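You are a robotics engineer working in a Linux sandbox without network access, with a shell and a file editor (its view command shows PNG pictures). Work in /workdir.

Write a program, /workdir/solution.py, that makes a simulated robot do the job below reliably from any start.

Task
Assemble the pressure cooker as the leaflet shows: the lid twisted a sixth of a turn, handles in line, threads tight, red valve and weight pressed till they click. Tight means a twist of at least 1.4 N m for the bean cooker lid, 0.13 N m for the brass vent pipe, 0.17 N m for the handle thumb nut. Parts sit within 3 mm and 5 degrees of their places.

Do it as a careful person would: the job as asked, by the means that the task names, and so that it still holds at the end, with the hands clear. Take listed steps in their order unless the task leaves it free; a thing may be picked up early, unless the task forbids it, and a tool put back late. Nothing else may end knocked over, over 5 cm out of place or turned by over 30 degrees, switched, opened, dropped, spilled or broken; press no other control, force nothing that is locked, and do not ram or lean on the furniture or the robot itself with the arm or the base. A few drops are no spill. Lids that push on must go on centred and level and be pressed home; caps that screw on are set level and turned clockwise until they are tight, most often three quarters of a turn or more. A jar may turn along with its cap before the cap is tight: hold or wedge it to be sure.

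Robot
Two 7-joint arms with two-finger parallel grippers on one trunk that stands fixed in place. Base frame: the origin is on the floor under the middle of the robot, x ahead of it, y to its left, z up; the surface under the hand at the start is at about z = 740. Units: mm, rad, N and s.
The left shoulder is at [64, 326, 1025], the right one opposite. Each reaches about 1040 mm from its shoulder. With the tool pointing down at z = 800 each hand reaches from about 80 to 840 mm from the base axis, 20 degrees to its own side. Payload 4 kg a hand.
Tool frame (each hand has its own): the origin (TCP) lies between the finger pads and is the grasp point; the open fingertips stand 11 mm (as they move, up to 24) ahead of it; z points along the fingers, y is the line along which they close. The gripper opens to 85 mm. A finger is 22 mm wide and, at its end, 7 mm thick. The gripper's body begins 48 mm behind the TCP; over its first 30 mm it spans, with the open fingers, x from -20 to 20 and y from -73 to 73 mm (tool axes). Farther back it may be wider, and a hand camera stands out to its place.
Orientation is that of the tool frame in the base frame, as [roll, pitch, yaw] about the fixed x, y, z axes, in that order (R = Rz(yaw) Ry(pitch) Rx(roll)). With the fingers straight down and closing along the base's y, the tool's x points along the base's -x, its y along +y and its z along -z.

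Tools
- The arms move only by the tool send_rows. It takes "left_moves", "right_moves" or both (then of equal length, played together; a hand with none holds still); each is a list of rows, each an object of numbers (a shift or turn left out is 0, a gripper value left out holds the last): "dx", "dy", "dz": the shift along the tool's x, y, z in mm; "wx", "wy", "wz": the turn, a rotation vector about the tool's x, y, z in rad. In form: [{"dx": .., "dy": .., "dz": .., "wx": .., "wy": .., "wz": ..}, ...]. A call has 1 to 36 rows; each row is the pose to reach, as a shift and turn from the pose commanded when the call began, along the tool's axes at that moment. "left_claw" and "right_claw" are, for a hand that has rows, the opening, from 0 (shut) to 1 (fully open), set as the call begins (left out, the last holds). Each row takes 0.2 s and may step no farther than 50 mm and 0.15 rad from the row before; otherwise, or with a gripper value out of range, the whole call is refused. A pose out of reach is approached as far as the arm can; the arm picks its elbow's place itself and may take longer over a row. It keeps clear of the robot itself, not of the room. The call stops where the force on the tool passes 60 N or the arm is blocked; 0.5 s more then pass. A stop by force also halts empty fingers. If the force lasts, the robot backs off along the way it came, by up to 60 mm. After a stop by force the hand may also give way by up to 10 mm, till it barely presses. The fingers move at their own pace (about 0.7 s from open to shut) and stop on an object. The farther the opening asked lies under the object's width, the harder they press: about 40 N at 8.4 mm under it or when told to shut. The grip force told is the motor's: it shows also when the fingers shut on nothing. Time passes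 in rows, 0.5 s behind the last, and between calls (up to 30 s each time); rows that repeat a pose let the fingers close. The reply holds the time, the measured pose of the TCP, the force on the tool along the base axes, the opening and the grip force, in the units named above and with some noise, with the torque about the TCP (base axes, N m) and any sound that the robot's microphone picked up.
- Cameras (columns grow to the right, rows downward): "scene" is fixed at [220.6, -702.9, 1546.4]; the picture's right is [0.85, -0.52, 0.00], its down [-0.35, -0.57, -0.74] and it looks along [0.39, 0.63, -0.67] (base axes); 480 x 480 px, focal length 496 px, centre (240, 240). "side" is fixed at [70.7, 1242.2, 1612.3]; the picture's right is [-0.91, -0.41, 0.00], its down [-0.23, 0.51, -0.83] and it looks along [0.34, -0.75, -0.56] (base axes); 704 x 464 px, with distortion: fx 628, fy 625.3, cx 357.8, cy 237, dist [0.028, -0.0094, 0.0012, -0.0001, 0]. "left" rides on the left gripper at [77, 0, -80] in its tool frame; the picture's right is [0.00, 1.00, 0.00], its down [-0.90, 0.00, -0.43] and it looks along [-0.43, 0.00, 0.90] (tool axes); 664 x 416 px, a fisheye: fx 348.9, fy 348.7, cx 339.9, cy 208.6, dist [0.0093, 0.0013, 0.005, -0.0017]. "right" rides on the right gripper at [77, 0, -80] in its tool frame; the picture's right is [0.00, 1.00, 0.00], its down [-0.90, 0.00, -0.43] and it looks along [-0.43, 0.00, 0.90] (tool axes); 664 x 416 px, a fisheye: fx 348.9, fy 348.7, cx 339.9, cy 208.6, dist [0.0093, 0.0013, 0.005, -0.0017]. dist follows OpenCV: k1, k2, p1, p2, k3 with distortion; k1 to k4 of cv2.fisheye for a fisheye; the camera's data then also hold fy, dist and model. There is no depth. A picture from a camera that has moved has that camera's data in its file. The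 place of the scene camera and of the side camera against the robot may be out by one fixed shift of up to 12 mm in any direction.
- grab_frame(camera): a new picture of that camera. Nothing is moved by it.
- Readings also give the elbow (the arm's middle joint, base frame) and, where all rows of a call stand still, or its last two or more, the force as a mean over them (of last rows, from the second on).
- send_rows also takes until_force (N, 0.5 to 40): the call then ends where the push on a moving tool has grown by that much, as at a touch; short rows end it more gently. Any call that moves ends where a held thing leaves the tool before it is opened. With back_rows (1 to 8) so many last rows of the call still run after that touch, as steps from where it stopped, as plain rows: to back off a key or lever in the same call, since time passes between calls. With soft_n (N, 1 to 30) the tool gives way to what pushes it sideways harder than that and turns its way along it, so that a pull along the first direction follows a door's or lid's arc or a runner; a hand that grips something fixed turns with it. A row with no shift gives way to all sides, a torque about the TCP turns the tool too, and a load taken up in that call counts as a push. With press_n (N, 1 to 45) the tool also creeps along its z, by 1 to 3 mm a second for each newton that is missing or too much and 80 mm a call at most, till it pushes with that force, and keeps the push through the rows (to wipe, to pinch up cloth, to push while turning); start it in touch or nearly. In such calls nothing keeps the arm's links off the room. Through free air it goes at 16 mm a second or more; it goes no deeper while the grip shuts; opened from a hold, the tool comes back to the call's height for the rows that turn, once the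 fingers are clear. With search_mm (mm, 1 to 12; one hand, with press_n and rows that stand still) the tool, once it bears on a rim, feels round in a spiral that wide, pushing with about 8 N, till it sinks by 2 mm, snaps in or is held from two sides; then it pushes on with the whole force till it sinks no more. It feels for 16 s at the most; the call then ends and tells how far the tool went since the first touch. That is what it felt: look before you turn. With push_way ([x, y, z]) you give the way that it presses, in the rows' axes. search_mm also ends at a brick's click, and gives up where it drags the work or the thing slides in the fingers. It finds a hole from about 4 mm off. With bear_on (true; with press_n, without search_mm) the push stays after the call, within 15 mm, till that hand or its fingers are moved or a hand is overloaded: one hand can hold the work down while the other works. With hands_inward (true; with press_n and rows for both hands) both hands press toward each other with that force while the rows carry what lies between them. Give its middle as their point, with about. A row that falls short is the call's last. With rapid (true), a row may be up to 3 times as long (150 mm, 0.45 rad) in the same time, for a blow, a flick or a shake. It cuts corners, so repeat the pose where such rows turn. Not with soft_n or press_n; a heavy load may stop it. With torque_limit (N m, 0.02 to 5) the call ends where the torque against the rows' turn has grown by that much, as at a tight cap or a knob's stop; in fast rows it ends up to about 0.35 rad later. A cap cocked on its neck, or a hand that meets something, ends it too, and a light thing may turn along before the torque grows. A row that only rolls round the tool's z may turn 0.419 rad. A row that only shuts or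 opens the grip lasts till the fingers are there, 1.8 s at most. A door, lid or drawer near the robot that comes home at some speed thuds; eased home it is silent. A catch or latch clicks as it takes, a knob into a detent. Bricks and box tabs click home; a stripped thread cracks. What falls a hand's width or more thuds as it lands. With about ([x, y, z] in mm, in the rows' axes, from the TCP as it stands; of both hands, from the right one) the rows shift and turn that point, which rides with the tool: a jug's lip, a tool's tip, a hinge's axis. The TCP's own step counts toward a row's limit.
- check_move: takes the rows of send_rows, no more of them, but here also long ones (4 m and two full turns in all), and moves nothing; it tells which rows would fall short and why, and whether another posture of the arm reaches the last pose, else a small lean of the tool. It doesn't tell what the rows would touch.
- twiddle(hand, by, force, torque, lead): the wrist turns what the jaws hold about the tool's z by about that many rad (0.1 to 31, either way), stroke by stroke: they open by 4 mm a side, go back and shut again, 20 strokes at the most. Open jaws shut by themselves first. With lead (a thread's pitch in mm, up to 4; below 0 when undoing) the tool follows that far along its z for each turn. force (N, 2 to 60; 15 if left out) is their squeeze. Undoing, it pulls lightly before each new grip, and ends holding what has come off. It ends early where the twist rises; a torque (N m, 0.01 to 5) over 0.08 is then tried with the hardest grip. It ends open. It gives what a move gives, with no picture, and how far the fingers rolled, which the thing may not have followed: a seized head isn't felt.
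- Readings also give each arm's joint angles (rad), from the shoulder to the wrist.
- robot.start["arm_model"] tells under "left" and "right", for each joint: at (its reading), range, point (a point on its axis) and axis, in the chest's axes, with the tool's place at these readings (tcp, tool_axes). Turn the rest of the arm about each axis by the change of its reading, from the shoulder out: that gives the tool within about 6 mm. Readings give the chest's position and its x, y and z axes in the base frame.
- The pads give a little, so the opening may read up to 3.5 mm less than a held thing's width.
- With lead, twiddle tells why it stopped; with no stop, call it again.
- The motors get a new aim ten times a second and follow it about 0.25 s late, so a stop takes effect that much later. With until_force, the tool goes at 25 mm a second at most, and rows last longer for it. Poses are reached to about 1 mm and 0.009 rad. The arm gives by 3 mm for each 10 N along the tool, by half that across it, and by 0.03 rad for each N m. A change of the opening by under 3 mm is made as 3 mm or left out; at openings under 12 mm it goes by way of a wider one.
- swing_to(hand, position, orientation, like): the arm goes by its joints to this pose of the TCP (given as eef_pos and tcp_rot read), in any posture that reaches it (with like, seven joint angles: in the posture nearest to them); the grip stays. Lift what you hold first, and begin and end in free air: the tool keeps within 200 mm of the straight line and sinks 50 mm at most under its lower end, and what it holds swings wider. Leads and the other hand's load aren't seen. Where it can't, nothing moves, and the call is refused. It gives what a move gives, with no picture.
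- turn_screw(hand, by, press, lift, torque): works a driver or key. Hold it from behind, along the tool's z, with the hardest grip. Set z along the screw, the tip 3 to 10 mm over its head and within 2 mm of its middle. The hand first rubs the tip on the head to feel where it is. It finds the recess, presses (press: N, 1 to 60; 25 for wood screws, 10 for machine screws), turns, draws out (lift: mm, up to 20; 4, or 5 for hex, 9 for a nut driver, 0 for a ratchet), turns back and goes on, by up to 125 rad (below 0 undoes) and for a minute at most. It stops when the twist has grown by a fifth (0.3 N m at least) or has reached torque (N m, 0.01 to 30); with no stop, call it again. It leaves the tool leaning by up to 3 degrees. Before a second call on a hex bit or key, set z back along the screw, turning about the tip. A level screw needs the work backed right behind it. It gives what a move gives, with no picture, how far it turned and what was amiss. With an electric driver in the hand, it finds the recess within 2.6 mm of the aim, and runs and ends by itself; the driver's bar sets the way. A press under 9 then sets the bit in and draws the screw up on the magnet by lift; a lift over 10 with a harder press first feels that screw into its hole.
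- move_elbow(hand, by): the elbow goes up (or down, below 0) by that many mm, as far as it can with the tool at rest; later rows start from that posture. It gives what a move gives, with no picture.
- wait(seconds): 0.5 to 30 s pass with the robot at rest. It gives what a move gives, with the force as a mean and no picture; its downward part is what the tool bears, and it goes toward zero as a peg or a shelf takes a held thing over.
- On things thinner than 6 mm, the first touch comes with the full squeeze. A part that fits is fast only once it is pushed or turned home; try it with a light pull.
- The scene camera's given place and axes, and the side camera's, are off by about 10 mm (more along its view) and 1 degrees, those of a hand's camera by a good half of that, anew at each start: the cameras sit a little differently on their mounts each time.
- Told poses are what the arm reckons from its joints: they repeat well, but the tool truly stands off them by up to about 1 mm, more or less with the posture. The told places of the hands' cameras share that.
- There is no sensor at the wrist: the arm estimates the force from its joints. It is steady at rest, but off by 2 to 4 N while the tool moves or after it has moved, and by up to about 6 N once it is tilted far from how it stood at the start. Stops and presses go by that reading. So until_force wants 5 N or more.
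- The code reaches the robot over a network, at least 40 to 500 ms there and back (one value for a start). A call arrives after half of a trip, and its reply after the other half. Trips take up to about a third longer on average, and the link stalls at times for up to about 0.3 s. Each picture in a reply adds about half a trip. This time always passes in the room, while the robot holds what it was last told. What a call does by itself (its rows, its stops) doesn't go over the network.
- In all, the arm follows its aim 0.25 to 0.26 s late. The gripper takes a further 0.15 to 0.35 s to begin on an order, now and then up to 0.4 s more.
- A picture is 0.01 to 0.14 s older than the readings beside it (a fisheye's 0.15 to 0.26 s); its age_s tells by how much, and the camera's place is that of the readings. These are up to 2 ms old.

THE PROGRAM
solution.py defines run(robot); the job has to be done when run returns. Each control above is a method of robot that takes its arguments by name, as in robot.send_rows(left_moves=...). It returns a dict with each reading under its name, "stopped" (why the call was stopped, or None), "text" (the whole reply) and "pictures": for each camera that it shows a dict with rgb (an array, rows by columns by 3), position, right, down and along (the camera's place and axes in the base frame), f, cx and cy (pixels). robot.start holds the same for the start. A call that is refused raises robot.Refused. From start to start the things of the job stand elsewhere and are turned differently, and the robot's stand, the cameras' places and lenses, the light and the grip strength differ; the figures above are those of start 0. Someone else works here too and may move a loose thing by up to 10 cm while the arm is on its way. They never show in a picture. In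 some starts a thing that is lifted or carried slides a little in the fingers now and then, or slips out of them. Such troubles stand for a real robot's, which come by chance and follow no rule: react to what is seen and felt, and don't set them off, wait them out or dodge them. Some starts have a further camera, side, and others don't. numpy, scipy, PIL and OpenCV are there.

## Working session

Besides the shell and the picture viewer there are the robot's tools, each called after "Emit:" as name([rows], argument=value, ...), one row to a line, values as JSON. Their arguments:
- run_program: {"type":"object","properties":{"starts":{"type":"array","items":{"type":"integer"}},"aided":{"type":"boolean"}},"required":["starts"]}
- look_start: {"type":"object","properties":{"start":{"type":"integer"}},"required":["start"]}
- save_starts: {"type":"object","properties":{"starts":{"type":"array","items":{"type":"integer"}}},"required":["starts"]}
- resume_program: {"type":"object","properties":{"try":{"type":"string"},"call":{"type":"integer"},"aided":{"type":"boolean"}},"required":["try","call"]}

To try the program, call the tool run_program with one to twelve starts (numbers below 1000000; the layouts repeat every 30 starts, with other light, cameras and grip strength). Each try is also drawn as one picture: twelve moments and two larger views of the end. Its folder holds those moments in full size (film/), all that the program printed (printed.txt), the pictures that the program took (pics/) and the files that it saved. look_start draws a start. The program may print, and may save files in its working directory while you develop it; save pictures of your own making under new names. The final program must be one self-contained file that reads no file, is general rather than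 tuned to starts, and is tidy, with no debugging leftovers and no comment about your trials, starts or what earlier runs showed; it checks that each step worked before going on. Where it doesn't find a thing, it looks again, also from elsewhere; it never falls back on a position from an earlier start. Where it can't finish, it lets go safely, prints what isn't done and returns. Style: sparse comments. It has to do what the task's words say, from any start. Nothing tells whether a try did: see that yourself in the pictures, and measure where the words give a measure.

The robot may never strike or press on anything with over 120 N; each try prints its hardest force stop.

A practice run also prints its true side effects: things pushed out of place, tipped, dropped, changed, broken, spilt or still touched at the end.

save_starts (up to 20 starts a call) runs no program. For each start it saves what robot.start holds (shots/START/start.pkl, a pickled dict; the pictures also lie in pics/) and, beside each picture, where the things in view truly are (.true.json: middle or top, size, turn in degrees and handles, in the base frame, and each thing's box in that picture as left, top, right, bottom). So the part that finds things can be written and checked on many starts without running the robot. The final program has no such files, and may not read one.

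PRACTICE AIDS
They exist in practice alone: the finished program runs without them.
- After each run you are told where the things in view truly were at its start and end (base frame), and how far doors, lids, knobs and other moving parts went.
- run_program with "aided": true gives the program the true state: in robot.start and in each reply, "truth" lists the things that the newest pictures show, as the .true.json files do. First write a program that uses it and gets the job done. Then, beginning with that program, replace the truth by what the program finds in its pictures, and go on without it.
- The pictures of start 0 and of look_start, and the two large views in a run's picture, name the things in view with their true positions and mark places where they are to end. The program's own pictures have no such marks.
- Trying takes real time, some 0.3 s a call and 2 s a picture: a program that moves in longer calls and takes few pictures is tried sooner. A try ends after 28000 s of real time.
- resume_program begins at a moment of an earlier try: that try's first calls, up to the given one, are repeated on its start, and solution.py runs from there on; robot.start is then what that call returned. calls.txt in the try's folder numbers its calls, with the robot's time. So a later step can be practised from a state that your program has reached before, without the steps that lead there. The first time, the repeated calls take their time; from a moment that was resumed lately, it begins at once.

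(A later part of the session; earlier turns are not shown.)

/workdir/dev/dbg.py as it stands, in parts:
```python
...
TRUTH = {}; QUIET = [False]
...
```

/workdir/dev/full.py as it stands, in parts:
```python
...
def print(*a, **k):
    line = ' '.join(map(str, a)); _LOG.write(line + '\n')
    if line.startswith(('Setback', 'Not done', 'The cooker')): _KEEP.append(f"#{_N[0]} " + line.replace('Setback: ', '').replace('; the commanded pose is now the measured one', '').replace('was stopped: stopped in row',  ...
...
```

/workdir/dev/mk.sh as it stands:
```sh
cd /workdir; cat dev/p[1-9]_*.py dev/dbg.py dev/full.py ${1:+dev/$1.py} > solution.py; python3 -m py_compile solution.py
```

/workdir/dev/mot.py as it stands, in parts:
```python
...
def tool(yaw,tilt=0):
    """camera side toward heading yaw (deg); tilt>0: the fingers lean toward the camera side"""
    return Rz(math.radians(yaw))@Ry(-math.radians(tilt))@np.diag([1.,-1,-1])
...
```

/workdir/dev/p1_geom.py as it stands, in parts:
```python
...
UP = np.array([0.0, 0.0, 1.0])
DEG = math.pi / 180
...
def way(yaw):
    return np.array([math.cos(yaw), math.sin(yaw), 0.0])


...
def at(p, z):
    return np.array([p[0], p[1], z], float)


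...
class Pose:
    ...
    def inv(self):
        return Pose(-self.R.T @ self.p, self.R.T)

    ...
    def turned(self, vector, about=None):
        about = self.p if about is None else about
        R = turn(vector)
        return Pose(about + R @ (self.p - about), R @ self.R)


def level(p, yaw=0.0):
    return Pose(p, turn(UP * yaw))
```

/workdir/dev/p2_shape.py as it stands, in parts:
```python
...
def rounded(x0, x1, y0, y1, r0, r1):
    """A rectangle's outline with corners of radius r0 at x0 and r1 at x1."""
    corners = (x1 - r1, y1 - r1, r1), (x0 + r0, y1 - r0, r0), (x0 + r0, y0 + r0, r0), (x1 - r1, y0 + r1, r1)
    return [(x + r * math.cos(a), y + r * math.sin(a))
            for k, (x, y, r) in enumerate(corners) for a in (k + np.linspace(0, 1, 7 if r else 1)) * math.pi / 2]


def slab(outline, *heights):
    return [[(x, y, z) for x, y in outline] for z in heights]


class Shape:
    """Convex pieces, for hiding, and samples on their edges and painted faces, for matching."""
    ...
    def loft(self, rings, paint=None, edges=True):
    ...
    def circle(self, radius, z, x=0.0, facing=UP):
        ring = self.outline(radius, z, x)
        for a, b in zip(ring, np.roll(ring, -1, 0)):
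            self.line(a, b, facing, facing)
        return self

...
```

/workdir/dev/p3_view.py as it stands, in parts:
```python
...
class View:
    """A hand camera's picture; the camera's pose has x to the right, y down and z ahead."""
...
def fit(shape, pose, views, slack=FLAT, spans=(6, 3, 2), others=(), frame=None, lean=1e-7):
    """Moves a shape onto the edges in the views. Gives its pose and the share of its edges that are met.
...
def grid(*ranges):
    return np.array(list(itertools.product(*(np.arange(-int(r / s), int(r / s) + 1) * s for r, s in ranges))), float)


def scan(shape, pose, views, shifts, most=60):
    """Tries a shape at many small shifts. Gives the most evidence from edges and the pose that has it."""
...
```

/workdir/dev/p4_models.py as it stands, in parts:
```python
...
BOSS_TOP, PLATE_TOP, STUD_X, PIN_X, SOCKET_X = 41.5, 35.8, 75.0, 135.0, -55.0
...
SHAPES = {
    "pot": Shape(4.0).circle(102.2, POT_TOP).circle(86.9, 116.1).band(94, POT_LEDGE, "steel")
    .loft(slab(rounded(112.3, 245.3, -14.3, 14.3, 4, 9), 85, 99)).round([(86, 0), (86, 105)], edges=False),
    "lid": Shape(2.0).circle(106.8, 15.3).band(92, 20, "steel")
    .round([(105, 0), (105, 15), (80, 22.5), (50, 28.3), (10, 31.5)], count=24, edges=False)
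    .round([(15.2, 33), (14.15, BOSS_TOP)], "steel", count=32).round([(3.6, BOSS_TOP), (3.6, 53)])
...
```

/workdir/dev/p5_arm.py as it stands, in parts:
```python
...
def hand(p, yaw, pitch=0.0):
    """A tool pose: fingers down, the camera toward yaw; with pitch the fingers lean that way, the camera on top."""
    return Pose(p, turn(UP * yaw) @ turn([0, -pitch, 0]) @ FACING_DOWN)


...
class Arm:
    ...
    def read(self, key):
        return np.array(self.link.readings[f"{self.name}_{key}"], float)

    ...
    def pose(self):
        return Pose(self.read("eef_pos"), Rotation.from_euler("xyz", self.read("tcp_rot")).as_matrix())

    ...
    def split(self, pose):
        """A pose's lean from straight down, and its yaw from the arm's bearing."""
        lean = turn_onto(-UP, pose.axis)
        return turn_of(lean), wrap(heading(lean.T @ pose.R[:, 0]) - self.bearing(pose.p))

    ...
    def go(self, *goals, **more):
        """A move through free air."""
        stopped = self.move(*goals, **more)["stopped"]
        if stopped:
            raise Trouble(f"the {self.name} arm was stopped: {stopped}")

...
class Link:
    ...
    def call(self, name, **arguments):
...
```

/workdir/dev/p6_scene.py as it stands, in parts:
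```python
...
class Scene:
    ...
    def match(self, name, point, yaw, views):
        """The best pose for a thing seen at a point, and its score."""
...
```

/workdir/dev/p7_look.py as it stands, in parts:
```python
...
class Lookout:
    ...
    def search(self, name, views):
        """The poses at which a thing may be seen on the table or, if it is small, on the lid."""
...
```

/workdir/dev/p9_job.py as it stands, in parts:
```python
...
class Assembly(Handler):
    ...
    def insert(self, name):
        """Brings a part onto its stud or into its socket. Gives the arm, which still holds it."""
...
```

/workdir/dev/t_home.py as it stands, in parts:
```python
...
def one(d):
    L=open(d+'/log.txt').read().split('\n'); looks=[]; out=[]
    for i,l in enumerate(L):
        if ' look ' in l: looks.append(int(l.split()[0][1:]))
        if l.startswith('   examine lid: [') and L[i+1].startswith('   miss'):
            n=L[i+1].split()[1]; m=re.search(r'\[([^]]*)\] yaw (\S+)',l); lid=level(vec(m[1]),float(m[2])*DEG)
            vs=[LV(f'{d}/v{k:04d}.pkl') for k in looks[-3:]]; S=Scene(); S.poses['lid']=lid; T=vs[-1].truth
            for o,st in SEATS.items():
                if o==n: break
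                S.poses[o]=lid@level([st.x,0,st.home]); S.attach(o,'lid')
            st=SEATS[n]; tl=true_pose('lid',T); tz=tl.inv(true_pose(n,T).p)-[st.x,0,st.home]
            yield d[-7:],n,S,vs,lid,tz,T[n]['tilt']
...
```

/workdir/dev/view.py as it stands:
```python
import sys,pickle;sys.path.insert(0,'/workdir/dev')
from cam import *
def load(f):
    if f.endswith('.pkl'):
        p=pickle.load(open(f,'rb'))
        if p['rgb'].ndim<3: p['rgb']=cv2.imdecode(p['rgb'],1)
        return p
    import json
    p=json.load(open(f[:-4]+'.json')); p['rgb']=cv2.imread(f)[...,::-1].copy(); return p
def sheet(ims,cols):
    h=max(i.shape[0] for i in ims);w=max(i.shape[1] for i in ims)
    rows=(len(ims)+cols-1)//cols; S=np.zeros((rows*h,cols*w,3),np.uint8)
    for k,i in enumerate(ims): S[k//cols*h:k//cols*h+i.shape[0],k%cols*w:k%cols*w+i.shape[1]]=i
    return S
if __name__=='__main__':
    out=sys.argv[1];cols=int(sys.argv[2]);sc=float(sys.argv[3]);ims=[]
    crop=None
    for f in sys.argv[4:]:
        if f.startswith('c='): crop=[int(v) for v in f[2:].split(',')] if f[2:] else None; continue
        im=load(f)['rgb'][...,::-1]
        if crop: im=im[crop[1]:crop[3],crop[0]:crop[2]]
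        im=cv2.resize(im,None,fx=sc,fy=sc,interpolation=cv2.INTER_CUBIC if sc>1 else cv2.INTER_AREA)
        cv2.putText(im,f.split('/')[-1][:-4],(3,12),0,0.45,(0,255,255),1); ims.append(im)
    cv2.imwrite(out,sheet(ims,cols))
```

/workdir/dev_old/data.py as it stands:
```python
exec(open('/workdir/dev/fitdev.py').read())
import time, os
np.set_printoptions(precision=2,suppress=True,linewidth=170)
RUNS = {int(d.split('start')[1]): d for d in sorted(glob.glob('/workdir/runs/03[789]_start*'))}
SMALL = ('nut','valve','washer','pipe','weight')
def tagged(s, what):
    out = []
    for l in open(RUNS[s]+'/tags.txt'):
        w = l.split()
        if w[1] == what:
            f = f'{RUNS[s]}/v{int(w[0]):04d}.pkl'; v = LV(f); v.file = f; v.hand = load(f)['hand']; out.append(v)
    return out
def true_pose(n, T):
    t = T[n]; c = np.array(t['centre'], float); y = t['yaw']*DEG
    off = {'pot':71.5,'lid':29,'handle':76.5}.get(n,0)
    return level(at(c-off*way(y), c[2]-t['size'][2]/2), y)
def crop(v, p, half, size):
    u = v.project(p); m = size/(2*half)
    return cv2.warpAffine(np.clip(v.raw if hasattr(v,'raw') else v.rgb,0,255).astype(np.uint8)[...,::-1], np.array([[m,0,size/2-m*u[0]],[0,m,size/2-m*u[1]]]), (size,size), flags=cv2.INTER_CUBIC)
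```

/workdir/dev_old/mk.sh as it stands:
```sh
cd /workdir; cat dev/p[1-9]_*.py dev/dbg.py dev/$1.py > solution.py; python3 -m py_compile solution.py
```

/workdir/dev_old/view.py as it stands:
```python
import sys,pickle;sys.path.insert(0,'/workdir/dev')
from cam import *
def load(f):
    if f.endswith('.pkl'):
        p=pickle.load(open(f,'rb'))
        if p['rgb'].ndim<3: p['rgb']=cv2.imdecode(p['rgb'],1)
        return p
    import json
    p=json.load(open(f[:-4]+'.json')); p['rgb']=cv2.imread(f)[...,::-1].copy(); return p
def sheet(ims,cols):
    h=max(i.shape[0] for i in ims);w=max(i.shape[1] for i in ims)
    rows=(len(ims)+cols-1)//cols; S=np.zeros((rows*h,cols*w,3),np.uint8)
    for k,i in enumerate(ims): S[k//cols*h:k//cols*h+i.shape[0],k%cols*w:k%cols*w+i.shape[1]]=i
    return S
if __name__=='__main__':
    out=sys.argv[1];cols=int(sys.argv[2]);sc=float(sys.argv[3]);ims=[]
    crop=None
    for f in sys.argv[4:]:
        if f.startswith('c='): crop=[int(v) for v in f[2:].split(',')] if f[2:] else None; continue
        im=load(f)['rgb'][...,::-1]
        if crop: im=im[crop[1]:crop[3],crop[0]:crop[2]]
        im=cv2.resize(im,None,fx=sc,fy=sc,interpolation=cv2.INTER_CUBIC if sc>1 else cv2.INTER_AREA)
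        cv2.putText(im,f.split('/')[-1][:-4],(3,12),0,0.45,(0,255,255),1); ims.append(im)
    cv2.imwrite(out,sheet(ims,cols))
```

```bash
cd /workdir; cat > dev/e5.py <<'E'

def _run(robot):
    L = Link(robot); arm = Arm(L, 'left')
    def show(tag):
        L.call('grab_frame', camera='left'); t = TRUTH['handle']
        _KEEP.append(f"{tag} {arm.pose.inv(t['centre'])} {t.get('tilt')} {t['size']} yaw {t['yaw']}")
    show('gripped')
    arm.go(arm.aim + UP * 20, arm.aim + UP * 45, step=10); show('lifted')
    arm.go(arm.aim + UP * 160, step=30); show('high')
    arm.go(arm.aim + np.array([80, -350, 0]), step=30); show('carried')
E
sh dev/mk.sh e5
```

```text
(no output)
```

Emit:
resume_program(try="049_start18", call=261, aided=true)

```text
start 18: the program ran to its end; ended at 661 s after 7 calls; force stops 0; side effects: pc handle is still touched; picture: runs/050_start18/film.png
truly, at the start (base frame, mm): bean cooker pot middle [693.0, -136.0, 801.0], turned -84.0 degrees; cooker sealing ring middle [814.0, -526.0, 745.0], turned 16.0 degrees; cooker lid handle middle [523.0, 132.0, 749.0], turned -103.0 degrees; valve washer middle [495.0, -267.0, 759.0], turned -88.0 degrees; bean cooker lid middle [722.0, 290.0, 773.0], turned 6.0 degrees; handle thumb nut middle [495.0, -57.0, 746.0], turned -32.0 degrees; red safety valve middle [570.0, -380.0, 750.0], turned -22.0 degrees; brass vent pipe middle [452.0, -298.0, 752.0], turned 176.0 degrees; valve weight middle [779.0, -555.0, 756.0], turned 146.0 degrees; valve board middle [497.0, -322.0, 753.0], turned -88.0 degrees
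truly, at the end (base frame, mm): bean cooker pot middle [585.0, -56.0, 801.0], turned -81.0 degrees; cooker sealing ring middle [573.0, 14.0, 862.0], turned 73.0 degrees; cooker lid handle middle [578.0, -63.0, 954.0], turned -60.0 degrees; valve washer middle [495.0, -267.0, 759.0], turned -88.0 degrees; bean cooker lid middle [578.0, -14.0, 888.0], turned -81.0 degrees; handle thumb nut middle [509.0, -556.0, 746.0], turned -97.0 degrees; red safety valve middle [570.0, -380.0, 750.0], turned -22.0 degrees; brass vent pipe middle [452.0, -298.0, 752.0], turned 176.0 degrees; valve weight middle [779.0, -555.0, 756.0], turned 146.0 degrees; valve board middle [497.0, -322.0, 753.0], turned -88.0 degrees; pressure cooker leaflet middle [1000.0, -118.0, 873.0], turned -74.0 degrees
gripped [-8.2 -0.2 17.5] 0 [187.0, 30.0, 18.0] yaw -60.0
lifted [-8.3  0.8 17.9] 0 [187.0, 30.0, 18.0] yaw -60.0
high [-8.3  0.4 17.3] 0 [187.0, 30.0, 18.0] yaw -60.0
carried [-7.8  0.1 17.5] 0 [187.0, 30.0, 18.0] yaw -60.0
cpu 0 lid 0/-0/0 han 77/54 nut 502/-168 val 449/-146 was 292/-139 pip 335/-165 wei 606/-174
```

```bash
cd /workdir; export OMP_NUM_THREADS=1; cat > dev/lib.py <<'E'
import sys,pickle,glob,re,time
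for f in sorted(glob.glob('/workdir/dev/p[1-9]_*.py')): exec(open(f).read())
sys.path.insert(0,'/workdir/dev')
from view import load as _load, sheet
np.set_printoptions(precision=1,suppress=True,linewidth=170)
def LV(f):
    p=_load(f); v=View(p,Pose(*p['pose']),Pose(*p['mount']),p['gap']); v.truth=p['truth']; return v
def true_pose(n,T):
    t=T[n]; c=np.array(t['centre'],float); y=t['yaw']*DEG
    off={'pot':71.5,'lid':29,'handle':76.5}.get(n,0)
    return level(at(c-off*way(y),c[2]-t['size'][2]/2),y)
def ps(p): return f"{p.p} yaw {p.yaw/DEG:.1f} tilt {p.tilt/DEG:.1f}"
E
cat > /tmp/t.py <<'E'
exec(open('/workdir/dev/lib.py').read())
HOLE=Shape(0.7).circle(3.3,17.6); 
for d in sorted(glob.glob('runs/04[6-9]_*')):
    L=open(d+'/log.txt').read().split('\n')
    for i,l in enumerate(L):
        if l.startswith('   grip handle') and 'final True' in l:
            n=[int(re.match(r'  #(\d+) look',x)[1]) for x in L[i-9:i] if re.match(r'  #(\d+) look',x)][-1]
            m=[int(re.match(r'  #(\d+) look',L[j-1])[1]) for j in range(i,min(i+40,len(L))) if L[j].startswith('   load') or 'not held as' in L[j]][:1]
            out=[]
            for k in [n]+m:
                v=LV(f'{d}/v{k:04d}.pkl'); pose=true_pose('handle',v.truth)
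                pose,s=fit(SHAPES['handle'],pose,[v],(1,1,1,1e-4,0.01,0.01),(3,2))
                r=[fit(HOLE,pose@Pose([x,0,0]),[v],(0.7,0.7,0.1,1e-4,1e-4,1e-4),(3,2))[1] for x in (0,60,12,30,48,90)]
                out.append(f"{k} {s:.2f} | {r[0]:.2f} {r[1]:.2f} | {max(r[2:]):.2f}")
            print(d[5:],'   '.join(out))
E
python3 /tmp/t.py
```

```text
046_start0 225 0.73 | 0.48 0.88 | 0.01   239 0.73 | 0.40 0.78 | 0.02
046_start1 267 0.60 | 0.54 0.83 | 0.02   281 0.62 | 0.27 0.66 | 0.02
046_start10 273 0.59 | 0.43 0.77 | 0.03   287 0.66 | 0.20 0.53 | 0.03
046_start11 262 0.79 | 0.91 0.45 | 0.01   276 0.84 | 0.90 0.40 | 0.01
046_start12 232 0.77 | 0.45 0.91 | 0.01   246 0.74 | 0.38 0.83 | 0.01
046_start13 287 0.64 | 0.21 0.85 | 0.01   301 0.46 | 0.07 0.84 | 0.01
046_start5 382 0.71 | 0.89 0.56 | 0.03   397 0.79 | 0.88 0.36 | 0.02
046_start6 337 0.68 | 0.82 0.56 | 0.01
046_start6 358 0.70 | 0.84 0.62 | 0.01   373 0.79 | 0.78 0.41 | 0.01
046_start8 288 0.69 | 0.95 0.60 | 0.01   303 0.58 | 0.01 0.34 | 0.01
046_start9 330 0.64 | 0.19 0.87 | 0.01   344 0.65 | 0.33 0.77 | 0.01Traceback (most recent call last):
  File "/tmp/t.py", line 4, in <module>
    L=open(d+'/log.txt').read().split('\n')
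      ~~~~^^^^^^^^^^^^^^
FileNotFoundError: [Errno 2] No such file or directory: 'runs/047_start0/log.txt'
```

```bash
cd /workdir; export OMP_NUM_THREADS=1; cat > /tmp/t.py <<'E'
exec(open('/workdir/dev/lib.py').read())
M=Shape(1.0).loft(slab(rounded(-16.7, 170, -14.9, 14.9, 7, 10), 0, 17.6)).circle(3.3, 17.6).circle(3.3, 17.6, PIN_X - STUD_X)
M.rows=[r for r in M.rows if abs(r[3])<0.9]
for d in sorted(glob.glob('runs/04[6-9]_*/log.txt')):
    L=open(d).read().split('\n'); d=d[:-8]
    for i,l in enumerate(L):
        if l.startswith('   grip handle') and 'final True' in l:
            n=[int(re.match(r'  #(\d+) look',x)[1]) for x in L[i-9:i] if re.match(r'  #(\d+) look',x)][-1]
            m=[int(re.match(r'  #(\d+) look',L[j-1])[1]) for j in range(i,min(i+40,len(L))) if L[j].startswith('   load') or 'not held as' in L[j]][:1]
            out=[]
            for k in [n]+m:
                v=LV(f'{d}/v{k:04d}.pkl'); pose=true_pose('handle',v.truth)
                pose,s=fit(SHAPES['handle'],pose,[v],(1,1,1,1e-4,0.01,0.01),(3,2))
                r=[fit(M,pose@Pose([x,0,0]),[v],(1,1,0.1,1e-4,1e-4,1e-4),(3,2))[1] for x in (0,60,-60,5,-5,12,30,48,90,-20,-54)]
                out.append(f"{k} {s:.2f} | {r[0]:.2f} | {max(r[1:3]):.2f} {max(r[3:]):.2f}")
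            print(d[5:],'   '.join(out))
E
python3 /tmp/t.py
```

```text
046_start0 225 0.73 | 0.54 | 0.13 0.11   239 0.73 | 0.54 | 0.26 0.14
046_start1 267 0.60 | 0.50 | 0.15 0.17   281 0.62 | 0.42 | 0.18 0.13
046_start10 273 0.59 | 0.66 | 0.16 0.30   287 0.66 | 0.46 | 0.14 0.22
046_start11 262 0.79 | 0.81 | 0.13 0.09   276 0.84 | 0.78 | 0.15 0.15
046_start12 232 0.77 | 0.58 | 0.14 0.11   246 0.74 | 0.63 | 0.13 0.15
046_start13 287 0.64 | 0.47 | 0.14 0.28   301 0.46 | 0.39 | 0.16 0.17
046_start5 382 0.71 | 0.80 | 0.13 0.09   397 0.79 | 0.73 | 0.15 0.15
046_start6 337 0.68 | 0.80 | 0.12 0.11
046_start6 358 0.70 | 0.84 | 0.14 0.09   373 0.79 | 0.75 | 0.13 0.15
046_start8 288 0.69 | 0.83 | 0.13 0.10   303 0.58 | 0.10 | 0.08 0.54
046_start9 330 0.64 | 0.39 | 0.12 0.14   344 0.65 | 0.44 | 0.29 0.14
049_start14 304 0.62 | 0.69 | 0.22 0.08   330 0.28 | 0.07 | 0.08 0.08
049_start14 351 0.74 | 0.77 | 0.12 0.08   366 0.80 | 0.74 | 0.15 0.18
049_start15 207 0.80 | 0.82 | 0.13 0.10   221 0.48 | 0.15 | 0.10 0.12
049_start16 242 0.74 | 0.60 | 0.15 0.12
049_start16 264 0.73 | 0.56 | 0.14 0.14   277 0.44 | 0.43 | 0.12 0.14
049_start17 230 0.59 | 0.47 | 0.16 0.16   244 0.04 | 0.05 | 0.05 0.07
049_start18 257 0.83 | 0.84 | 0.15 0.10   272 0.75 | 0.53 | 0.18 0.06
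049_start18 388 0.67 | 0.84 | 0.16 0.11   401 0.79 | 0.80 | 0.16 0.19
049_start19 283 0.59 | 0.76 | 0.17 0.20   297 0.82 | 0.53 | 0.15 0.21
049_start21 199 0.86 | 0.86 | 0.15 0.09   213 0.40 | 0.15 | 0.08 0.49
049_start22 281 0.83 | 0.87 | 0.16 0.10   296 0.36 | 0.14 | 0.08 0.48
049_start23 294 0.72 | 0.58 | 0.20 0.10   309 0.80 | 0.42 | 0.12 0.12
049_start24 277 0.77 | 0.78 | 0.12 0.08   292 0.77 | 0.70 | 0.13 0.19
049_start25 202 0.85 | 0.81 | 0.13 0.08   216 0.82 | 0.78 | 0.16 0.20
```

```bash
cd /workdir; for s in 046_start8 049_start15 049_start16 049_start17 049_start21 049_start22 049_start23 049_start19; do echo $s; awk '/^== insert handle/{f=1} /^== mount nut/{f=0} f' runs/$s/log.txt | grep -E "^   (grip|load|feel)|Setback" | cut -c1-170 | sed 's/.*final/   final/'; done; python3 - <<'E'
import pickle
for f in ('046_start8/v0303','049_start15/v0221','049_start17/v0244','049_start21/v0213','049_start22/v0296','049_start14/v0330'):
    print(f,pickle.load(open(f'/workdir/runs/{f}.pkl','rb'))['truth']['handle'])
E
```

```text
046_start8
   final True gap 29.9 held [-30.    0.   26.5] yaw 0.0 tilt 179.8 [#292 t683.2]
   load [-30.1  -0.   25.5] yaw 0.2 tilt 178.1 err [0.1 0.7 3.9] 0.2 [#303 t709.9]
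   feel -> 0.2 [#308 t721.8]
049_start15
   final True gap 29.9 held [-29.5   0.   26.1] yaw -0.3 tilt 179.7 [#211 t445.9]
   load [-29.9  -0.   23.7] yaw -0.0 tilt 175.3 err [-0.6  0.8  6.7] 0.4 [#221 t469.4]
   feel -> 0.7 [#226 t480.3]
049_start16
   final True gap 29.9 held [29.7 -0.  25.6] yaw -179.8 tilt 180.0 [#246 t505.2]
Setback: the left arm was stopped: stopped in row 4 (left hand): the held thing left the tool; the commanded pose is now the measured one.
   final True gap 29.9 held [30.3  0.  26.3] yaw -180.0 tilt 179.9 [#268 t545.8]
   load [30.9 -0.  24.9] yaw -179.9 tilt 177.3 err [-0.1  0.2  6.1] -0.0 [#277 t563.3]
   feel -> 0.4 [#282 t573.4]
049_start17
   final True gap 30.0 held [29.8  0.  26.5] yaw -179.7 tilt 179.9 [#234 t510.4]
   load [30.  -0.1 26.4] yaw -179.7 tilt 179.8 err [-1.9 -2.6  3.4] -0.3 [#244 t535.6]
   feel -> 0.0 [#249 t545.8]
049_start21
   final True gap 30.0 held [-29.7   0.   26.5] yaw 0.1 tilt 179.7 [#203 t457.0]
   load [-29.7  -0.   25.1] yaw -0.1 tilt 173.2 err [0.3 0.1 9.4] -0.4 [#213 t481.0]
   feel -> -0.7 [#218 t492.4]
049_start22
   final True gap 29.9 held [-29.8   0.   26. ] yaw 0.3 tilt 179.9 [#285 t657.4]
   load [-30.7  -0.   23.1] yaw 0.1 tilt 172.0 err [ 0.7  1.4 11.9] -0.6 [#296 t683.1]
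   feel -> 0.5 [#301 t694.8]
049_start23
   final True gap 30.0 held [-31.7   0.   17.2] yaw 0.0 tilt 160.0 [#298 t721.3]
   load [-31.2  -0.   16.5] yaw 0.1 tilt 159.7 err [ 0.5 -0.6  0.6] -0.1 [#309 t750.4]
   feel -> 0.4 [#314 t762.2]
049_start19
   final True gap 30.0 held [-31.6   0.   17.5] yaw -0.0 tilt 159.9 [#287 t620.2]
   load [-31.9   0.   17.3] yaw 0.0 tilt 159.8 err [0.1 0.6 1.1] -0.2 [#297 t646.5]
   feel -> 12.6 [#301 t654.4]
   feel -> 0.6 [#310 t668.9]
046_start8/v0303 {'name': 'cooker lid handle', 'centre': [587.0, -147.0, 942.0], 'size': [187.0, 30.0, 18.0], 'yaw': -83.0, 'tilt': 2, 'foot_top_z': [929.0, 954.0]}
049_start15/v0221 {'name': 'cooker lid handle', 'centre': [552.0, -95.0, 939.0], 'size': [187.0, 30.0, 18.0], 'yaw': -91.0, 'tilt': 5, 'foot_top_z': [921.0, 957.0]}
049_start17/v0244 {'name': 'cooker lid handle', 'centre': [599.0, -82.0, 944.0], 'size': [187.0, 30.0, 18.0], 'yaw': -86.0, 'tilt': 0, 'foot_top_z': [934.0, 953.0]}
049_start21/v0213 {'name': 'cooker lid handle', 'centre': [614.0, -115.0, 936.0], 'size': [187.0, 30.0, 18.0], 'yaw': -75.0, 'tilt': 8, 'foot_top_z': [914.0, 959.0]}
049_start22/v0296 {'name': 'cooker lid handle', 'centre': [624.0, -102.0, 935.0], 'size': [187.0, 30.0, 18.0], 'yaw': -72.0, 'tilt': 8, 'foot_top_z': [913.0, 958.0]}
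049_start14/v0330 {'name': 'cooker lid handle', 'centre': [580.0, -31.0, 930.0], 'size': [187.0, 30.0, 18.0], 'yaw': -104.0, 'tilt': 18, 'foot_top_z': [893.0, 967.0]}
```

```bash
cd /workdir; export OMP_NUM_THREADS=1; cat > /tmp/t.py <<'E'
exec(open('/workdir/dev/lib.py').read())
M=Shape(1.0).loft(slab(rounded(-16.7, 170, -14.9, 14.9, 7, 10), 0, 17.6)).circle(3.3, 17.6).circle(3.3, 17.6, PIN_X - STUD_X)
M.rows=[r for r in M.rows if abs(r[3])<0.9]
shape=SHAPES['handle']
def best(tries): return max(tries,key=lambda t:t[0])
for d in sorted(glob.glob('runs/04[6-9]_*/log.txt')):
    L=open(d).read().split('\n'); d=d[:-8]
    for i,l in enumerate(L):
        if l.startswith('   grip handle') and 'final True' in l:
            m=[int(re.match(r'  #(\d+) look',L[j-1])[1]) for j in range(i,min(i+40,len(L))) if L[j].startswith('   load') or 'not held as' in L[j]][:1]
            if not m: continue
            h=l[l.index('held'):]; p=np.array(re.search(r'\[(.*?)\]',h)[1].split(),float); yaw=float(re.search(r'yaw (\S+)',h)[1]); pitch=180-float(re.search(r'tilt (\S+)',h)[1])
            pitch=20*DEG if pitch>10 else 0
            held=hand([0,0,0],0,pitch).inv@level([0,0,0],0 if abs(yaw)<90 else math.pi); held.p=p
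            v=LV(f'{d}/v{m[0]:04d}.pkl'); tool=v.tool; t0=time.time()
            lifts=np.arange(-11,8,0.5)[:,None]*UP
            pose=best(scan(shape,(tool@held).turned(tool.R[:,1]*tip,tool.p),[v],lifts) for tip in np.arange(-24,25,3)*DEG)[1]
            F=level(UP,tool.yaw).R
            pose,s=fit(shape,pose,[v],(0.5,0.05,3,1e-4,0.02,0.003),(4,3,2),frame=F)
            xs=np.arange(-100,101,4)
            tr=[scan(M,pose@Pose([x,0,0]),[v],grid((2,0.5))*pose.R[:,0],100) for x in xs]
            e=np.array([t[0] for t in tr]); k=e.argmax(); rest=e[np.abs(xs-xs[k])>8].max()
            p2,s2=fit(shape,tr[k][1],[v],(0.5,0.05,3,1e-4,0.02,0.003),(4,3,2),frame=F)
            T=v.truth['handle']
            print(d[5:],m[0],f"s {s:.2f} x {xs[k]} e {e[k]:.1f} next {rest:.1f} e0 {e[25]:.1f} s2 {s2:.2f} tilt {p2.tilt/DEG:.1f}/{T['tilt']} err {p2([76.5,0,8.8])-T['centre']} {time.time()-t0:.1f}s")
E
python3 /tmp/t.py
```

```text
046_start0 239 s 0.73 x 0 e 43.4 next 5.1 e0 43.4 s2 0.73 tilt 0.2/0 err [ 0.2 -0.3  1.5] 0.1s
046_start1 281 s 0.62 x 0 e 40.7 next 5.4 e0 40.7 s2 0.62 tilt 0.3/0 err [-0.  -0.5  0.6] 0.1s
046_start10 287 s 0.66 x 0 e 36.6 next 4.1 e0 36.6 s2 0.66 tilt 0.2/0 err [-0.5 -0.1 -0.9] 0.1s
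046_start11 276 s 0.84 x 0 e 30.8 next 2.2 e0 30.8 s2 0.84 tilt 0.2/0 err [0.5 0.2 1.1] 0.1s
046_start12 246 s 0.74 x 0 e 58.9 next 8.2 e0 58.9 s2 0.74 tilt 0.3/0 err [-1.1  0.7  1.4] 0.1s
046_start13 301 s 0.73 x 0 e 48.9 next 5.5 e0 48.9 s2 0.73 tilt 3.3/3 err [-0.1  0.7 -0.2] 0.1s
046_start5 397 s 0.80 x 0 e 30.8 next 1.1 e0 30.8 s2 0.80 tilt 0.2/0 err [-1.   0.1  0.8] 0.1s
046_start6 373 s 0.80 x 0 e 29.9 next 1.2 e0 29.9 s2 0.80 tilt 0.2/0 err [-0.3 -0.2  1.3] 0.1s
046_start8 303 s 0.80 x 0 e 27.6 next 2.7 e0 27.6 s2 0.81 tilt 2.0/2 err [0.5 0.5 1. ] 0.1s
046_start9 344 s 0.65 x 0 e 40.4 next 5.3 e0 40.4 s2 0.65 tilt 0.4/0 err [-0.  -0.5 -0.1] 0.1s
049_start14 330 s 0.66 x 8 e 11.3 next -0.4 e0 -2.0 s2 0.71 tilt 17.3/18 err [ 0.4 -0.8 -1.2] 0.1s
049_start14 366 s 0.80 x 0 e 31.1 next 1.5 e0 31.1 s2 0.80 tilt 0.1/0 err [0.7 0.2 0.4] 0.1s
049_start15 221 s 0.69 x 0 e 26.0 next 2.2 e0 26.0 s2 0.70 tilt 5.0/5 err [ 0.   0.3 -0.2] 0.1s
049_start16 277 s 0.71 x 0 e 57.9 next 5.8 e0 57.9 s2 0.71 tilt 3.0/3 err [-0.3  0.   2. ] 0.1s
049_start17 244 s 0.67 x 0 e 44.7 next 6.8 e0 44.7 s2 0.68 tilt 0.3/0 err [-2.3 -2.6  2.8] 0.1s
049_start18 272 s 0.47 x -56 e 15.3 next 1.4 e0 1.4 s2 0.75 tilt 0.4/0 err [-0.1  0.8  0.7] 0.1s
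049_start18 401 s 0.80 x 0 e 30.6 next 3.0 e0 30.6 s2 0.79 tilt 0.2/0 err [0.5 0.  0.8] 0.1s
049_start19 297 s 0.82 x 0 e 18.1 next 2.1 e0 18.1 s2 0.82 tilt 0.2/0 err [-0.2  0.5  0.8] 0.1s
049_start21 213 s 0.81 x 0 e 26.7 next 1.4 e0 26.7 s2 0.82 tilt 7.9/8 err [-0.5  0.9  0.1] 0.1s
049_start22 296 s 0.77 x 0 e 25.6 next 3.4 e0 25.6 s2 0.78 tilt 8.0/8 err [0.1 1.  0.8] 0.1s
049_start23 309 s 0.80 x 0 e 13.4 next 2.1 e0 13.4 s2 0.80 tilt 0.1/0 err [ 0.4 -0.4  0.2] 0.1s
049_start24 292 s 0.77 x 0 e 30.2 next 1.5 e0 30.2 s2 0.77 tilt 0.2/0 err [-0.1  0.3  1.1] 0.1s
049_start25 216 s 0.84 x 0 e 31.0 next 3.4 e0 31.0 s2 0.84 tilt 0.3/0 err [-0.8 -1.1  1.7] 0.1s
```

```bash
cd /workdir; cat dev/t_plan.py; S=1 W=190 dev/L 049 14 40 135; S=1 W=190 dev/L 049 14 520 575
```

```text
exec(open('/workdir/dev/data.py').read())
from multiprocessing import Pool
START=pickle.load(open(sorted(glob.glob('/workdir/shots/*/start.pkl'))[0],'rb'))
class Fake: start=START
def job(s):
    J=Assembly(Fake); J.scene.poses={k:Pose(*p) for k,p in pickle.load(open(f'/tmp/cl{s}.pkl','rb')).items()}
    vs=remount(tagged(s,'survey'),mounts(s)); J.table=table_area(vs); J.scene.leaflet=leaflet_foot(vs); T=tagged(s,'ring')[0].truth
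    J.scene.poses['pot']=level(at(true_pose('pot',T).p,740),true_pose('pot',T).yaw)
    return J
def desc(J,n,p):
    if p is None: return 'NONE'
    held=p.grip.inv@J.scene.poses[n]; L=list(landings(Load(n,held,p.width)))
    return f"{p.arm.name[0]}{('' if p.grip.axis[2]<-.99 else 'p') if p.final or n=='pot' else '~%d/%d>%s'%(math.atan2(p.grip.R[2,0],-p.grip.R[2,2])/DEG,p.grip.R[2,1]/DEG,'S' if any(l[1] for l in L) else 'L')}{'' if p.opening-p.width>10 else 'n'}{'E'*bool(p.width!=HOLDS[n].width)}"
def one(s):
    J=job(s); t=time.time(); pot=J.scene.poses['pot']
    try: goal,bl=J.plan_pot()
    except Trouble as e: return print(s,e)
    out=f"{s} {time.time()-t:.0f}s {pot.p[:2].round()}->{goal.p[:2].round()} {pot.yaw/DEG:.0f}>{goal.yaw/DEG:.0f} drag {desc(J,'pot',(J.plan_drag(goal) or Plan(J.left,pot,0,0,0)))} R{sum(J.can_mount(J.right,n,goal) for n in SEATS)} bl "+' '.join(n+':'+desc(J,n,J.plan_shift(n)) for n in bl)+' bur '+' '.join(o+'/'+n for n in ('ring','lid','handle') for o in J.scene.burdens(n))+' |'
    J.scene.poses['pot']=goal
    for n in bl: del J.scene.poses[n]
    lid=goal@level(UP*LID_Z)
    for n in ('ring','lid',*SEATS):
        if n in bl: continue
        seats=seat_poses(goal+UP*POT_LEDGE) if n=='ring' else [lid@level([0,0,0],LID_TURN)] if n=='lid' else seat_poses(lid@level([SEATS[n].x,0,SEATS[n].home]),n!='handle')
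        t=time.time(); d=desc(J,n,J.plan_take(n,seats) or J.plan_shift(n))
        if len(d)>1: out+=f" {n}({J.scene.poses[n].tilt/DEG:.0f}):{d}"+('' if time.time()-t<3 else f'[{time.time()-t:.0f}s]')
        if n in ('ring',): del J.scene.poses[n]
        if n=='lid': J.scene.poses[n]=lid
        if n in SEATS: J.scene.poses[n]=lid@level([SEATS[n].x,0,SEATS[n].home])
    print(out,flush=True)
if __name__=='__main__': Pool(2).map(one,[int(a) for a in sys.argv[1:]] or list(RUNS),1)
   examine ring: [ 811.7 -333.4  739.8] yaw -0.0 tilt 0.0 err [-0.3  0.6 -0.2] 70.0 [#46 t111.7]
   examine pipe: [493.   62.1 749.1] yaw 39.8 tilt 89.7 err [-1.   1.9  0.2] [#55 t144.9]
   pot: [713.6 179.5 739.3] yaw -83.0 tilt 0.0 err [ 1.3 -0.5 -0.2] -0.0
   lid: [787.6 508.1 739.9] yaw -177.4 tilt 0.0 err [ 0.7  1.1 -0.1] 0.6
   ring: [ 811.7 -333.4  739.8] yaw -0.0 tilt 0.0 err [-0.3  0.6 -0.2] 70.0
   board: [ 548.6 -138.5  739.9] yaw -90.1 tilt 0.0 err [-1.4  0.5 -0.1] -0.1
   handle: [546.2 295.6 740. ] yaw -98.6 tilt 0.0 err [-0.8  0.  -0. ] 0.4
   weight: [ 566.6 -247.9  750.1] yaw 19.5 tilt 0.0 err [-0.4  1.1  0.1]
   valve: [ 633.1 -148.2  739.9] yaw 19.8 tilt 0.0 err [-0.9  0.8  0. ]
   pipe: [493.   62.1 749.1] yaw 39.8 tilt 89.7 err [-1.   1.9  0.2]
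   washer: [549.1 -83.4 756.5] yaw -153.4 tilt 0.0 err [-0.9  0.6 -1.2]
   nut: [515.2 -19.4 750.3] yaw 50.5 tilt 0.0 err [-0.8  0.6  0.2]
== place_pot  [#55 t144.9]
   plan_pot [635.6 101.5 740. ] yaw -113.0 tilt 0.0 ['pipe', 'washer', 'nut']
== shift pipe [#55 t144.9]
   examine pipe: [493.3  62.2 749. ] yaw 50.3 tilt 89.8 err [-0.7  1.9  0. ] [#61 t166.1]
   grip pipe left [500.2  60.9 767.4] yaw -10.1 tilt 180.0 w19 o35 final False gap 21.6 held [-6.9  0.  18.3] yaw -33.4 tilt 90.3 [#67 t182.6]
== put left [#68 t185.0]
== shift washer [#74 t200.2]
   examine washer: [549.5 -84.1 758.3] yaw 22.2 tilt 0.0 err [-0.5 -0.1  0.6] [#83 t223.6]
   grip washer right [549.5 -84.1 784.5] yaw -22.8 tilt 180.0 w22.4 o38.4 final False gap 21.2 held [-0.2  0.  19.2] yaw -44.9 tilt 179.9 [#90 t239.2]
== put right [#91 t241.6]
== shift nut [#97 t256.7]
   examine nut: [515.8 -20.1 750.1] yaw 52.6 tilt 0.0 err [-0.2 -0.1 -0. ] [#104 t283.6]
   grip nut right [511.9 -23.1 776. ] yaw 37.6 tilt 180.0 w24.4 o40.4 final False gap 24.4 held [ 4.8  0.  26.3] yaw -15.0 tilt 179.9 [#110 t303.4]
== put right [#111 t305.8]
   examine pot: [712.5 180.2 739.9] yaw -82.9 tilt 0.0 err [0.2 0.2 0.4] 0.1 [#127 t345.6]
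   grip pot left [637.5 123.5 853.3] yaw -52.9 tilt 180.0 w15 o31 final False gap 15.2 held [  1.  -94.  114.7] yaw 30.2 tilt 179.2 [#134 t362.5]
   feel -> 5.6 [#520 t1493.1]
== press left [#520 t1493.1]
   examine lid: [617.1 113.2 855.8] yaw -103.6 tilt 0.0 err [0.1 0.1 0.8] 0.4 [#532 t1520.3]
   miss valve 0.5 0.2
   miss valve 0.5 0.2
   miss valve 0.5 0.2
   miss valve 0.5 0.2
== mount washer [#532 t1520.3]
   miss washer 492.1 -153.5
   miss washer 492.1 -153.5
== insert washer [#532 t1520.3]
   examine washer: [ 555.1 -375.   739.7] yaw 51.1 tilt 0.0 err [0.1 0.  0.1] [#541 t1548.0]
   grip washer right [ 555.1 -375.   765.9] yaw -8.9 tilt 180.0 w22.4 o38.4 final False gap 22.4 held [ 0.  0. 24.] yaw -60.0 tilt 179.9 [#548 t1565.0]
== put right [#549 t1567.4]
Setback: there is no free place for the washer.
== recover  [#549 t1567.4]
== put right [#552 t1574.3]
== mount washer [#560 t1591.6]
   miss washer 492.1 -157.3
   miss washer 492.1 -157.3
== insert washer [#560 t1591.6]
   examine washer: [ 555.3 -374.7  739.7] yaw 59.6 tilt 0.0 err [0.3 0.3 0.1] [#566 t1607.3]
   grip washer right [ 555.3 -374.7  765.9] yaw -0.4 tilt 180.0 w22.4 o38.4 final False gap 22.0 held [-1.1  0.  24.4] yaw -60.1 tilt 179.8 [#573 t1624.6]
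== put right [#574 t1626.9]
Setback: there is no free place for the washer.
== recover  [#574 t1626.9]
```

```bash
cd /workdir; S=1 W=190 dev/L 049 20 1 330 | head -70
```

```text
== sweep  [#14 t28.2]
   examine lid: [643.1 353.5 740.6] yaw 58.2 tilt 0.0 err [0.5 0.1 0.6] 0.2 [#38 t73.8]
   examine ring: [ 654.  -430.1  740.1] yaw 0.0 tilt 0.0 err [-0.  -0.1  0.1] 95.0 [#46 t94.1]
   examine pipe: [ 449.3 -395.1  759.6] yaw -131.7 tilt 89.7 err [-0.4  0.   0.6] [#52 t116.7]
   examine nut: [ 712.1 -355.   750. ] yaw -0.5 tilt 0.0 err [ 0.1  0.  -0.1] [#58 t132.4]
   pot: [651.4  54.  739.9] yaw -89.2 tilt 0.0 err [0.6 0.5 0.4] -0.2
   lid: [643.1 353.5 740.6] yaw 58.2 tilt 0.0 err [0.5 0.1 0.6] 0.2
   ring: [ 654.  -430.1  740.1] yaw 0.0 tilt 0.0 err [-0.  -0.1  0.1] 95.0
   board: [ 448.  -345.3  740.3] yaw -95.3 tilt 0.0 err [-0.  -0.3  0.3] -0.3
   handle: [450.4  92.5 740.3] yaw -73.7 tilt 0.0 err [-0.5 -0.   0.3] 0.3
   weight: [ 539.7 -372.3  740.8] yaw 41.3 tilt 0.0 err [-0.3 -0.3  0.8]
   valve: [ 444.  -122.3  740.9] yaw 19.0 tilt 0.0 err [ 0.  -0.3  1. ]
   pipe: [ 449.3 -395.1  759.6] yaw -131.7 tilt 89.7 err [-0.4  0.   0.6]
   washer: [ 453.1 -289.9  759.4] yaw 102.8 tilt 0.0 err [0.1 0.1 1.8]
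   nut: [ 712.1 -355.   750. ] yaw -0.5 tilt 0.0 err [ 0.1  0.  -0.1]
== place_pot  [#58 t132.4]
   plan_pot [586.4  28.  740. ] yaw -89.2 tilt 0.0 ['handle']
== shift handle [#58 t132.4]
   examine handle: [450.9  92.6 740.4] yaw -73.9 tilt 0.0 err [-0.   0.   0.4] 0.1 [#67 t155.4]
   grip handle left [457.8  68.5 763.9] yaw -73.9 tilt 180.0 w29.8 o45.8 final False gap 29.9 held [-25.6   0.   23.5] yaw -0.3 tilt 179.9 [#74 t169.8]
== put left [#75 t171.9]
   examine pot: [651.4  54.1 740.6] yaw -89.4 tilt 0.0 err [0.6 0.6 1.1] -0.4 [#87 t195.2]
   grip pot left [560.9  28.8 854. ] yaw -74.4 tilt 180.0 w15 o31 final False gap 15.1 held [ -1.  -94.  114.6] yaw 14.4 tilt 179.4 [#94 t209.8]
   examine pot: [587.1  31.1 740.4] yaw -88.1 tilt 0.2 err [0.6 0.7 0.9] -0.1 [#104 t230.2]
   plan_pot [587.1  31.1 740. ] yaw -88.1 tilt 0.0 ['handle']
== seal  [#104 t230.2]
== shift nut [#104 t230.2]
   examine nut: [ 712.1 -355.3  749.8] yaw -50.0 tilt 0.0 err [ 0.1 -0.3 -0.3] [#112 t259.3]
   grip nut right [ 708.  -352.5  773.7] yaw -35.0 tilt 180.0 w24.4 o40.4 final False gap 24.4 held [ 5.3 -0.  23.8] yaw 15.2 tilt 179.9 [#118 t273.0]
== put right [#119 t275.0]
   examine ring: [ 654.  -430.   740.2] yaw 0.0 tilt 0.0 err [-0.  -0.   0.2] 95.0 [#131 t301.5]
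   grip ring right [ 564.1 -454.1  767.1] yaw -75.0 tilt 180.0 w10 o26 final True gap 9.6 held [ -0.3 -93.   26.9] yaw -75.0 tilt 179.8 [#137 t311.7]
   examine pot: [587.   30.8 740.2] yaw -87.9 tilt 0.2 err [0.5 0.3 0.7] 0.1 [#144 t327.1]
   load [  1.2 -92.5  30.2] yaw -75.0 tilt 178.3 err [-0.2  0.2 -2.6] 96.3 [#147 t334.3]
   load [  2.1 -92.3  28.9] yaw -75.0 tilt 178.0 err [ 0.1  0.2 -1.5] 96.0 [#149 t336.2]
   examine pot: [587.1  30.8 740.3] yaw -87.9 tilt 0.2 err [0.6 0.3 0.8] 0.1 [#162 t358.9]
== close  [#162 t358.9]
== set_lid  [#162 t358.9]
   examine pot: [587.1  31.  740.7] yaw -88.0 tilt 0.2 err [0.6 0.6 1.2] -0.0 [#172 t382.0]
   examine lid: [643.2 353.5 740.6] yaw 58.2 tilt 0.0 err [0.5 0.1 0.6] 0.2 [#178 t395.0]
   grip lid left [643.2 353.5 808.2] yaw -1.8 tilt 180.0 w7.2 o23.2 final True gap 7.5 held [-0.3  0.  67.6] yaw -59.9 tilt 179.9 [#184 t407.8]
   load [-0.4  0.1 67. ] yaw -59.9 tilt 179.9 err [0.5 0.  1.1] -0.0 [#187 t414.3]
   feel -> 0.7 [#191 t421.1]
   examine lid: [586.5  31.3 857.4] yaw -27.8 tilt 0.0 err [0.2 0.7 0.4] 0.2 [#200 t437.6]
   closed 60.1 pot err [0.1 0.2 0.6] 0.1
== twist_lid  [#200 t437.6]
   examine lid: [579.8  32.1 856. ] yaw -86.4 tilt 0.0 err [-0.2  0.2  1. ] -0.4 [#244 t523.6]
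   closed 0.2 pot err [1.1 0.4 0.5] -0.6
== mount handle [#244 t523.6]
   miss handle inf -151.8
   miss handle inf -151.8
== insert handle [#244 t523.6]
   examine handle: [435.9  91.2 740.3] yaw -90.3 tilt 0.0 err [0.9 0.7 0.3] -0.3 [#250 t544.1]
Setback: no grip on the handle was found.
== recover  [#250 t544.1]
== mount handle [#258 t566.1]
   miss handle inf -151.5
   miss handle inf -151.5
== insert handle [#258 t566.1]
   examine handle: [435.8  91.1 740.2] yaw -90.3 tilt 0.0 err [0.8 0.6 0.2] -0.3 [#265 t588.5]
Setback: no grip on the handle was found.
== recover  [#265 t588.5]
== mount handle [#272 t607.2]
   miss handle inf -151.6
   miss handle inf -151.6
== insert handle [#272 t607.2]
   examine handle: [435.8  91.1 740.3] yaw -90.3 tilt 0.0 err [0.8 0.6 0.3] -0.3 [#279 t629.1]
Setback: no grip on the handle was found.
== recover  [#279 t629.1]
== mount handle [#286 t647.6]
```

```bash
cd /workdir; cat dev/data.py; ls /tmp/cl*.pkl | wc -l; W=200 dev/L 049 14 132 139;  W=200 dev/L 049 20 93 99
```

```text
exec(open('/workdir/dev/fitdev.py').read())
import time, os
np.set_printoptions(precision=2,suppress=True,linewidth=170)
RUNS = {int(d.split('start')[1]): d for d in sorted(glob.glob('/workdir/runs/03[789]_start*'))}
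SMALL = ('nut','valve','washer','pipe','weight')
def tagged(s, what):
    out = []
    for l in open(RUNS[s]+'/tags.txt'):
        w = l.split()
        if w[1] == what:
            f = f'{RUNS[s]}/v{int(w[0]):04d}.pkl'; v = LV(f); v.file = f; v.hand = load(f)['hand']; out.append(v)
    return out
def true_pose(n, T):
    t = T[n]; c = np.array(t['centre'], float); y = t['yaw']*DEG
    off = {'pot':71.5,'lid':29,'handle':76.5}.get(n,0)
    return level(at(c-off*way(y), c[2]-t['size'][2]/2), y)
def crop(v, p, half, size):
    u = v.project(p); m = size/(2*half)
    return cv2.warpAffine(np.clip(v.raw if hasattr(v,'raw') else v.rgb,0,255).astype(np.uint8)[...,::-1], np.array([[m,0,size/2-m*u[0]],[0,m,size/2-m*u[1]]]), (size,size), flags=cv2.INTER_CUBIC)
def recal(s):
    out={}
    for h in ('left','right'):
        vs=[LV(f) for f in sorted(glob.glob(RUNS[s]+'/v*.pkl'))[:4] if load(f)['hand']==h]
        tool=vs[1].tool; m=vs[0].tool.inv@vs[0].camera; shifts=grid((14,1),(14,1),(24,2))@vs[0].camera.R.T
        g=tool
        for _ in range(2): g=scan(None,g,vs,shifts,50)[1]
        f,sc=fit(None,g,vs,(10,10,10,.006,.006,.006),(6,4,2.5,2,2)); out[h]=f.inv@tool@m; out[h+'s']=sc
    return out
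def remount(vs,M):
    for v in vs: v.camera=v.tool@M[v.hand]
    return vs
def bbox_centre(n,P):
    c=SHAPES[n].cloud; return P((c.min(0)+c.max(0))/2)
def err(n,P,T):
    t=T[n]
    if KINDS[n].tilts:
        tl=P.tilt/DEG; tt=t['tilt']
        if n in('nut','washer'): tl=min(tl,180-tl)
        return norm(bbox_centre(n,P)-t['centre']), tl-tt
    Q=true_pose(n,T); return norm((P.p-Q.p)[:2]), 0 if n=='ring' else wrap(P.yaw-Q.yaw)/DEG
def mounts(s):
    f=f'/tmp/mt{s}.pkl'
    if not os.path.exists(f):
        M=recal(s); M={h:M[h] for h in ('left','right')}
        for n in ('lid','ring'):
            vs=remount(tagged(s,n),M); p=true_pose(n,vs[-1].truth); p.p[2]=740
            p,_=fit(SHAPES[n],p,vs,FLAT,(8,4,2,2)); fit(SHAPES[n],p,vs,FLAT,(6,4,2,2),lean=0.005)
            M[vs[0].hand]=vs[0].tool.inv@vs[0].camera
        pickle.dump({h:(m.p,m.R) for h,m in M.items()},open(f,'wb'))
    return {h:Pose(*m) for h,m in pickle.load(open(f,'rb')).items()}
30
  #132 359.5 send l {'until_force': 9} p[637.5,123.7,853.0] F[-0.1,-1.1,-0.9] M[0.09,-0.03,0.04] g31.2/0.0 
  #133 361.1 send l {'claw': 0.0} p[637.6,124.6,853.4] F[-1.1,-0.1,-1.2] M[0.39,-0.25,0.32] g15.2/38.3 
  #134 362.5 send l  p[637.9,124.2,853.6] F[-0.8,0.8,-0.9] M[0.42,-0.36,0.35] g15.2/39.4 
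   grip pot left [637.5 123.5 853.3] yaw -52.9 tilt 180.0 w15 o31 final False gap 15.2 held [  1.  -94.  114.7] yaw 30.2 tilt 179.2 [#134 t362.5]
  #135 367.6 send l {'until_force': 25} p[588.4,106.3,853.6] F[2.9,2.9,1.7] M[-0.06,-0.14,0.23] g15.2/38.9 
  #136 372.6 send l {'until_force': 25} p[543.6,91.5,853.4] F[1.2,3.2,0.8] M[-0.14,-0.14,0.11] g15.2/38.9 
  #137 374.2 send l {'until_force': 25} p[541.4,90.7,853.6] F[1.6,3.2,1.4] M[-0.28,-0.19,0.25] g15.2/38.8 
  #138 376.0 send l {'claw': 0.41} p[540.2,90.7,852.4] F[1.9,-0.4,-1.0] M[-0.07,0.21,-0.08] g34.8/0.0 
  #139 377.5 send l  p[540.3,90.7,852.4] F[1.9,-0.4,-1.0] M[-0.08,0.19,-0.08] g34.8/0.0 
  #93 208.8 send l {'claw': 0.0} p[560.5,28.2,854.3] F[-0.5,-0.5,1.3] M[-0.17,-0.45,-0.28] g15.1/32.9 
  #94 209.8 send l  p[560.5,28.6,854.3] F[-1.5,0.4,1.1] M[-0.37,-0.51,-0.27] g15.1/32.9 
   grip pot left [560.9  28.8 854. ] yaw -74.4 tilt 180.0 w15 o31 final False gap 15.1 held [ -1.  -94.  114.6] yaw 14.4 tilt 179.4 [#94 t209.8]
  #95 213.9 send l {'until_force': 25} p[496.4,4.0,854.1] F[2.9,3.6,2.3] M[-0.17,-0.01,0.36] g15.1/32.9 
  #96 215.1 send l {'claw': 0.41} p[495.2,2.2,853.2] F[-0.4,1.2,0.5] M[-0.11,-0.09,0.06] g34.8/0.0 
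  #97 216.1 send l  p[495.3,2.3,853.1] F[-0.3,1.2,0.6] M[-0.13,-0.08,0.06] g34.8/0.0 
  #98 218.2 send l  p[495.3,2.7,903.1] F[-0.9,2.3,-0.9] M[-0.32,-0.01,0.2] g34.8/0.1 
  #99 221.6 send l {'claw': 1.0} p[587.2,-41.1,1013.2] F[-2.6,1.5,-1.8] M[-0.14,-0.32,0.17] g85.3/0.1 
```

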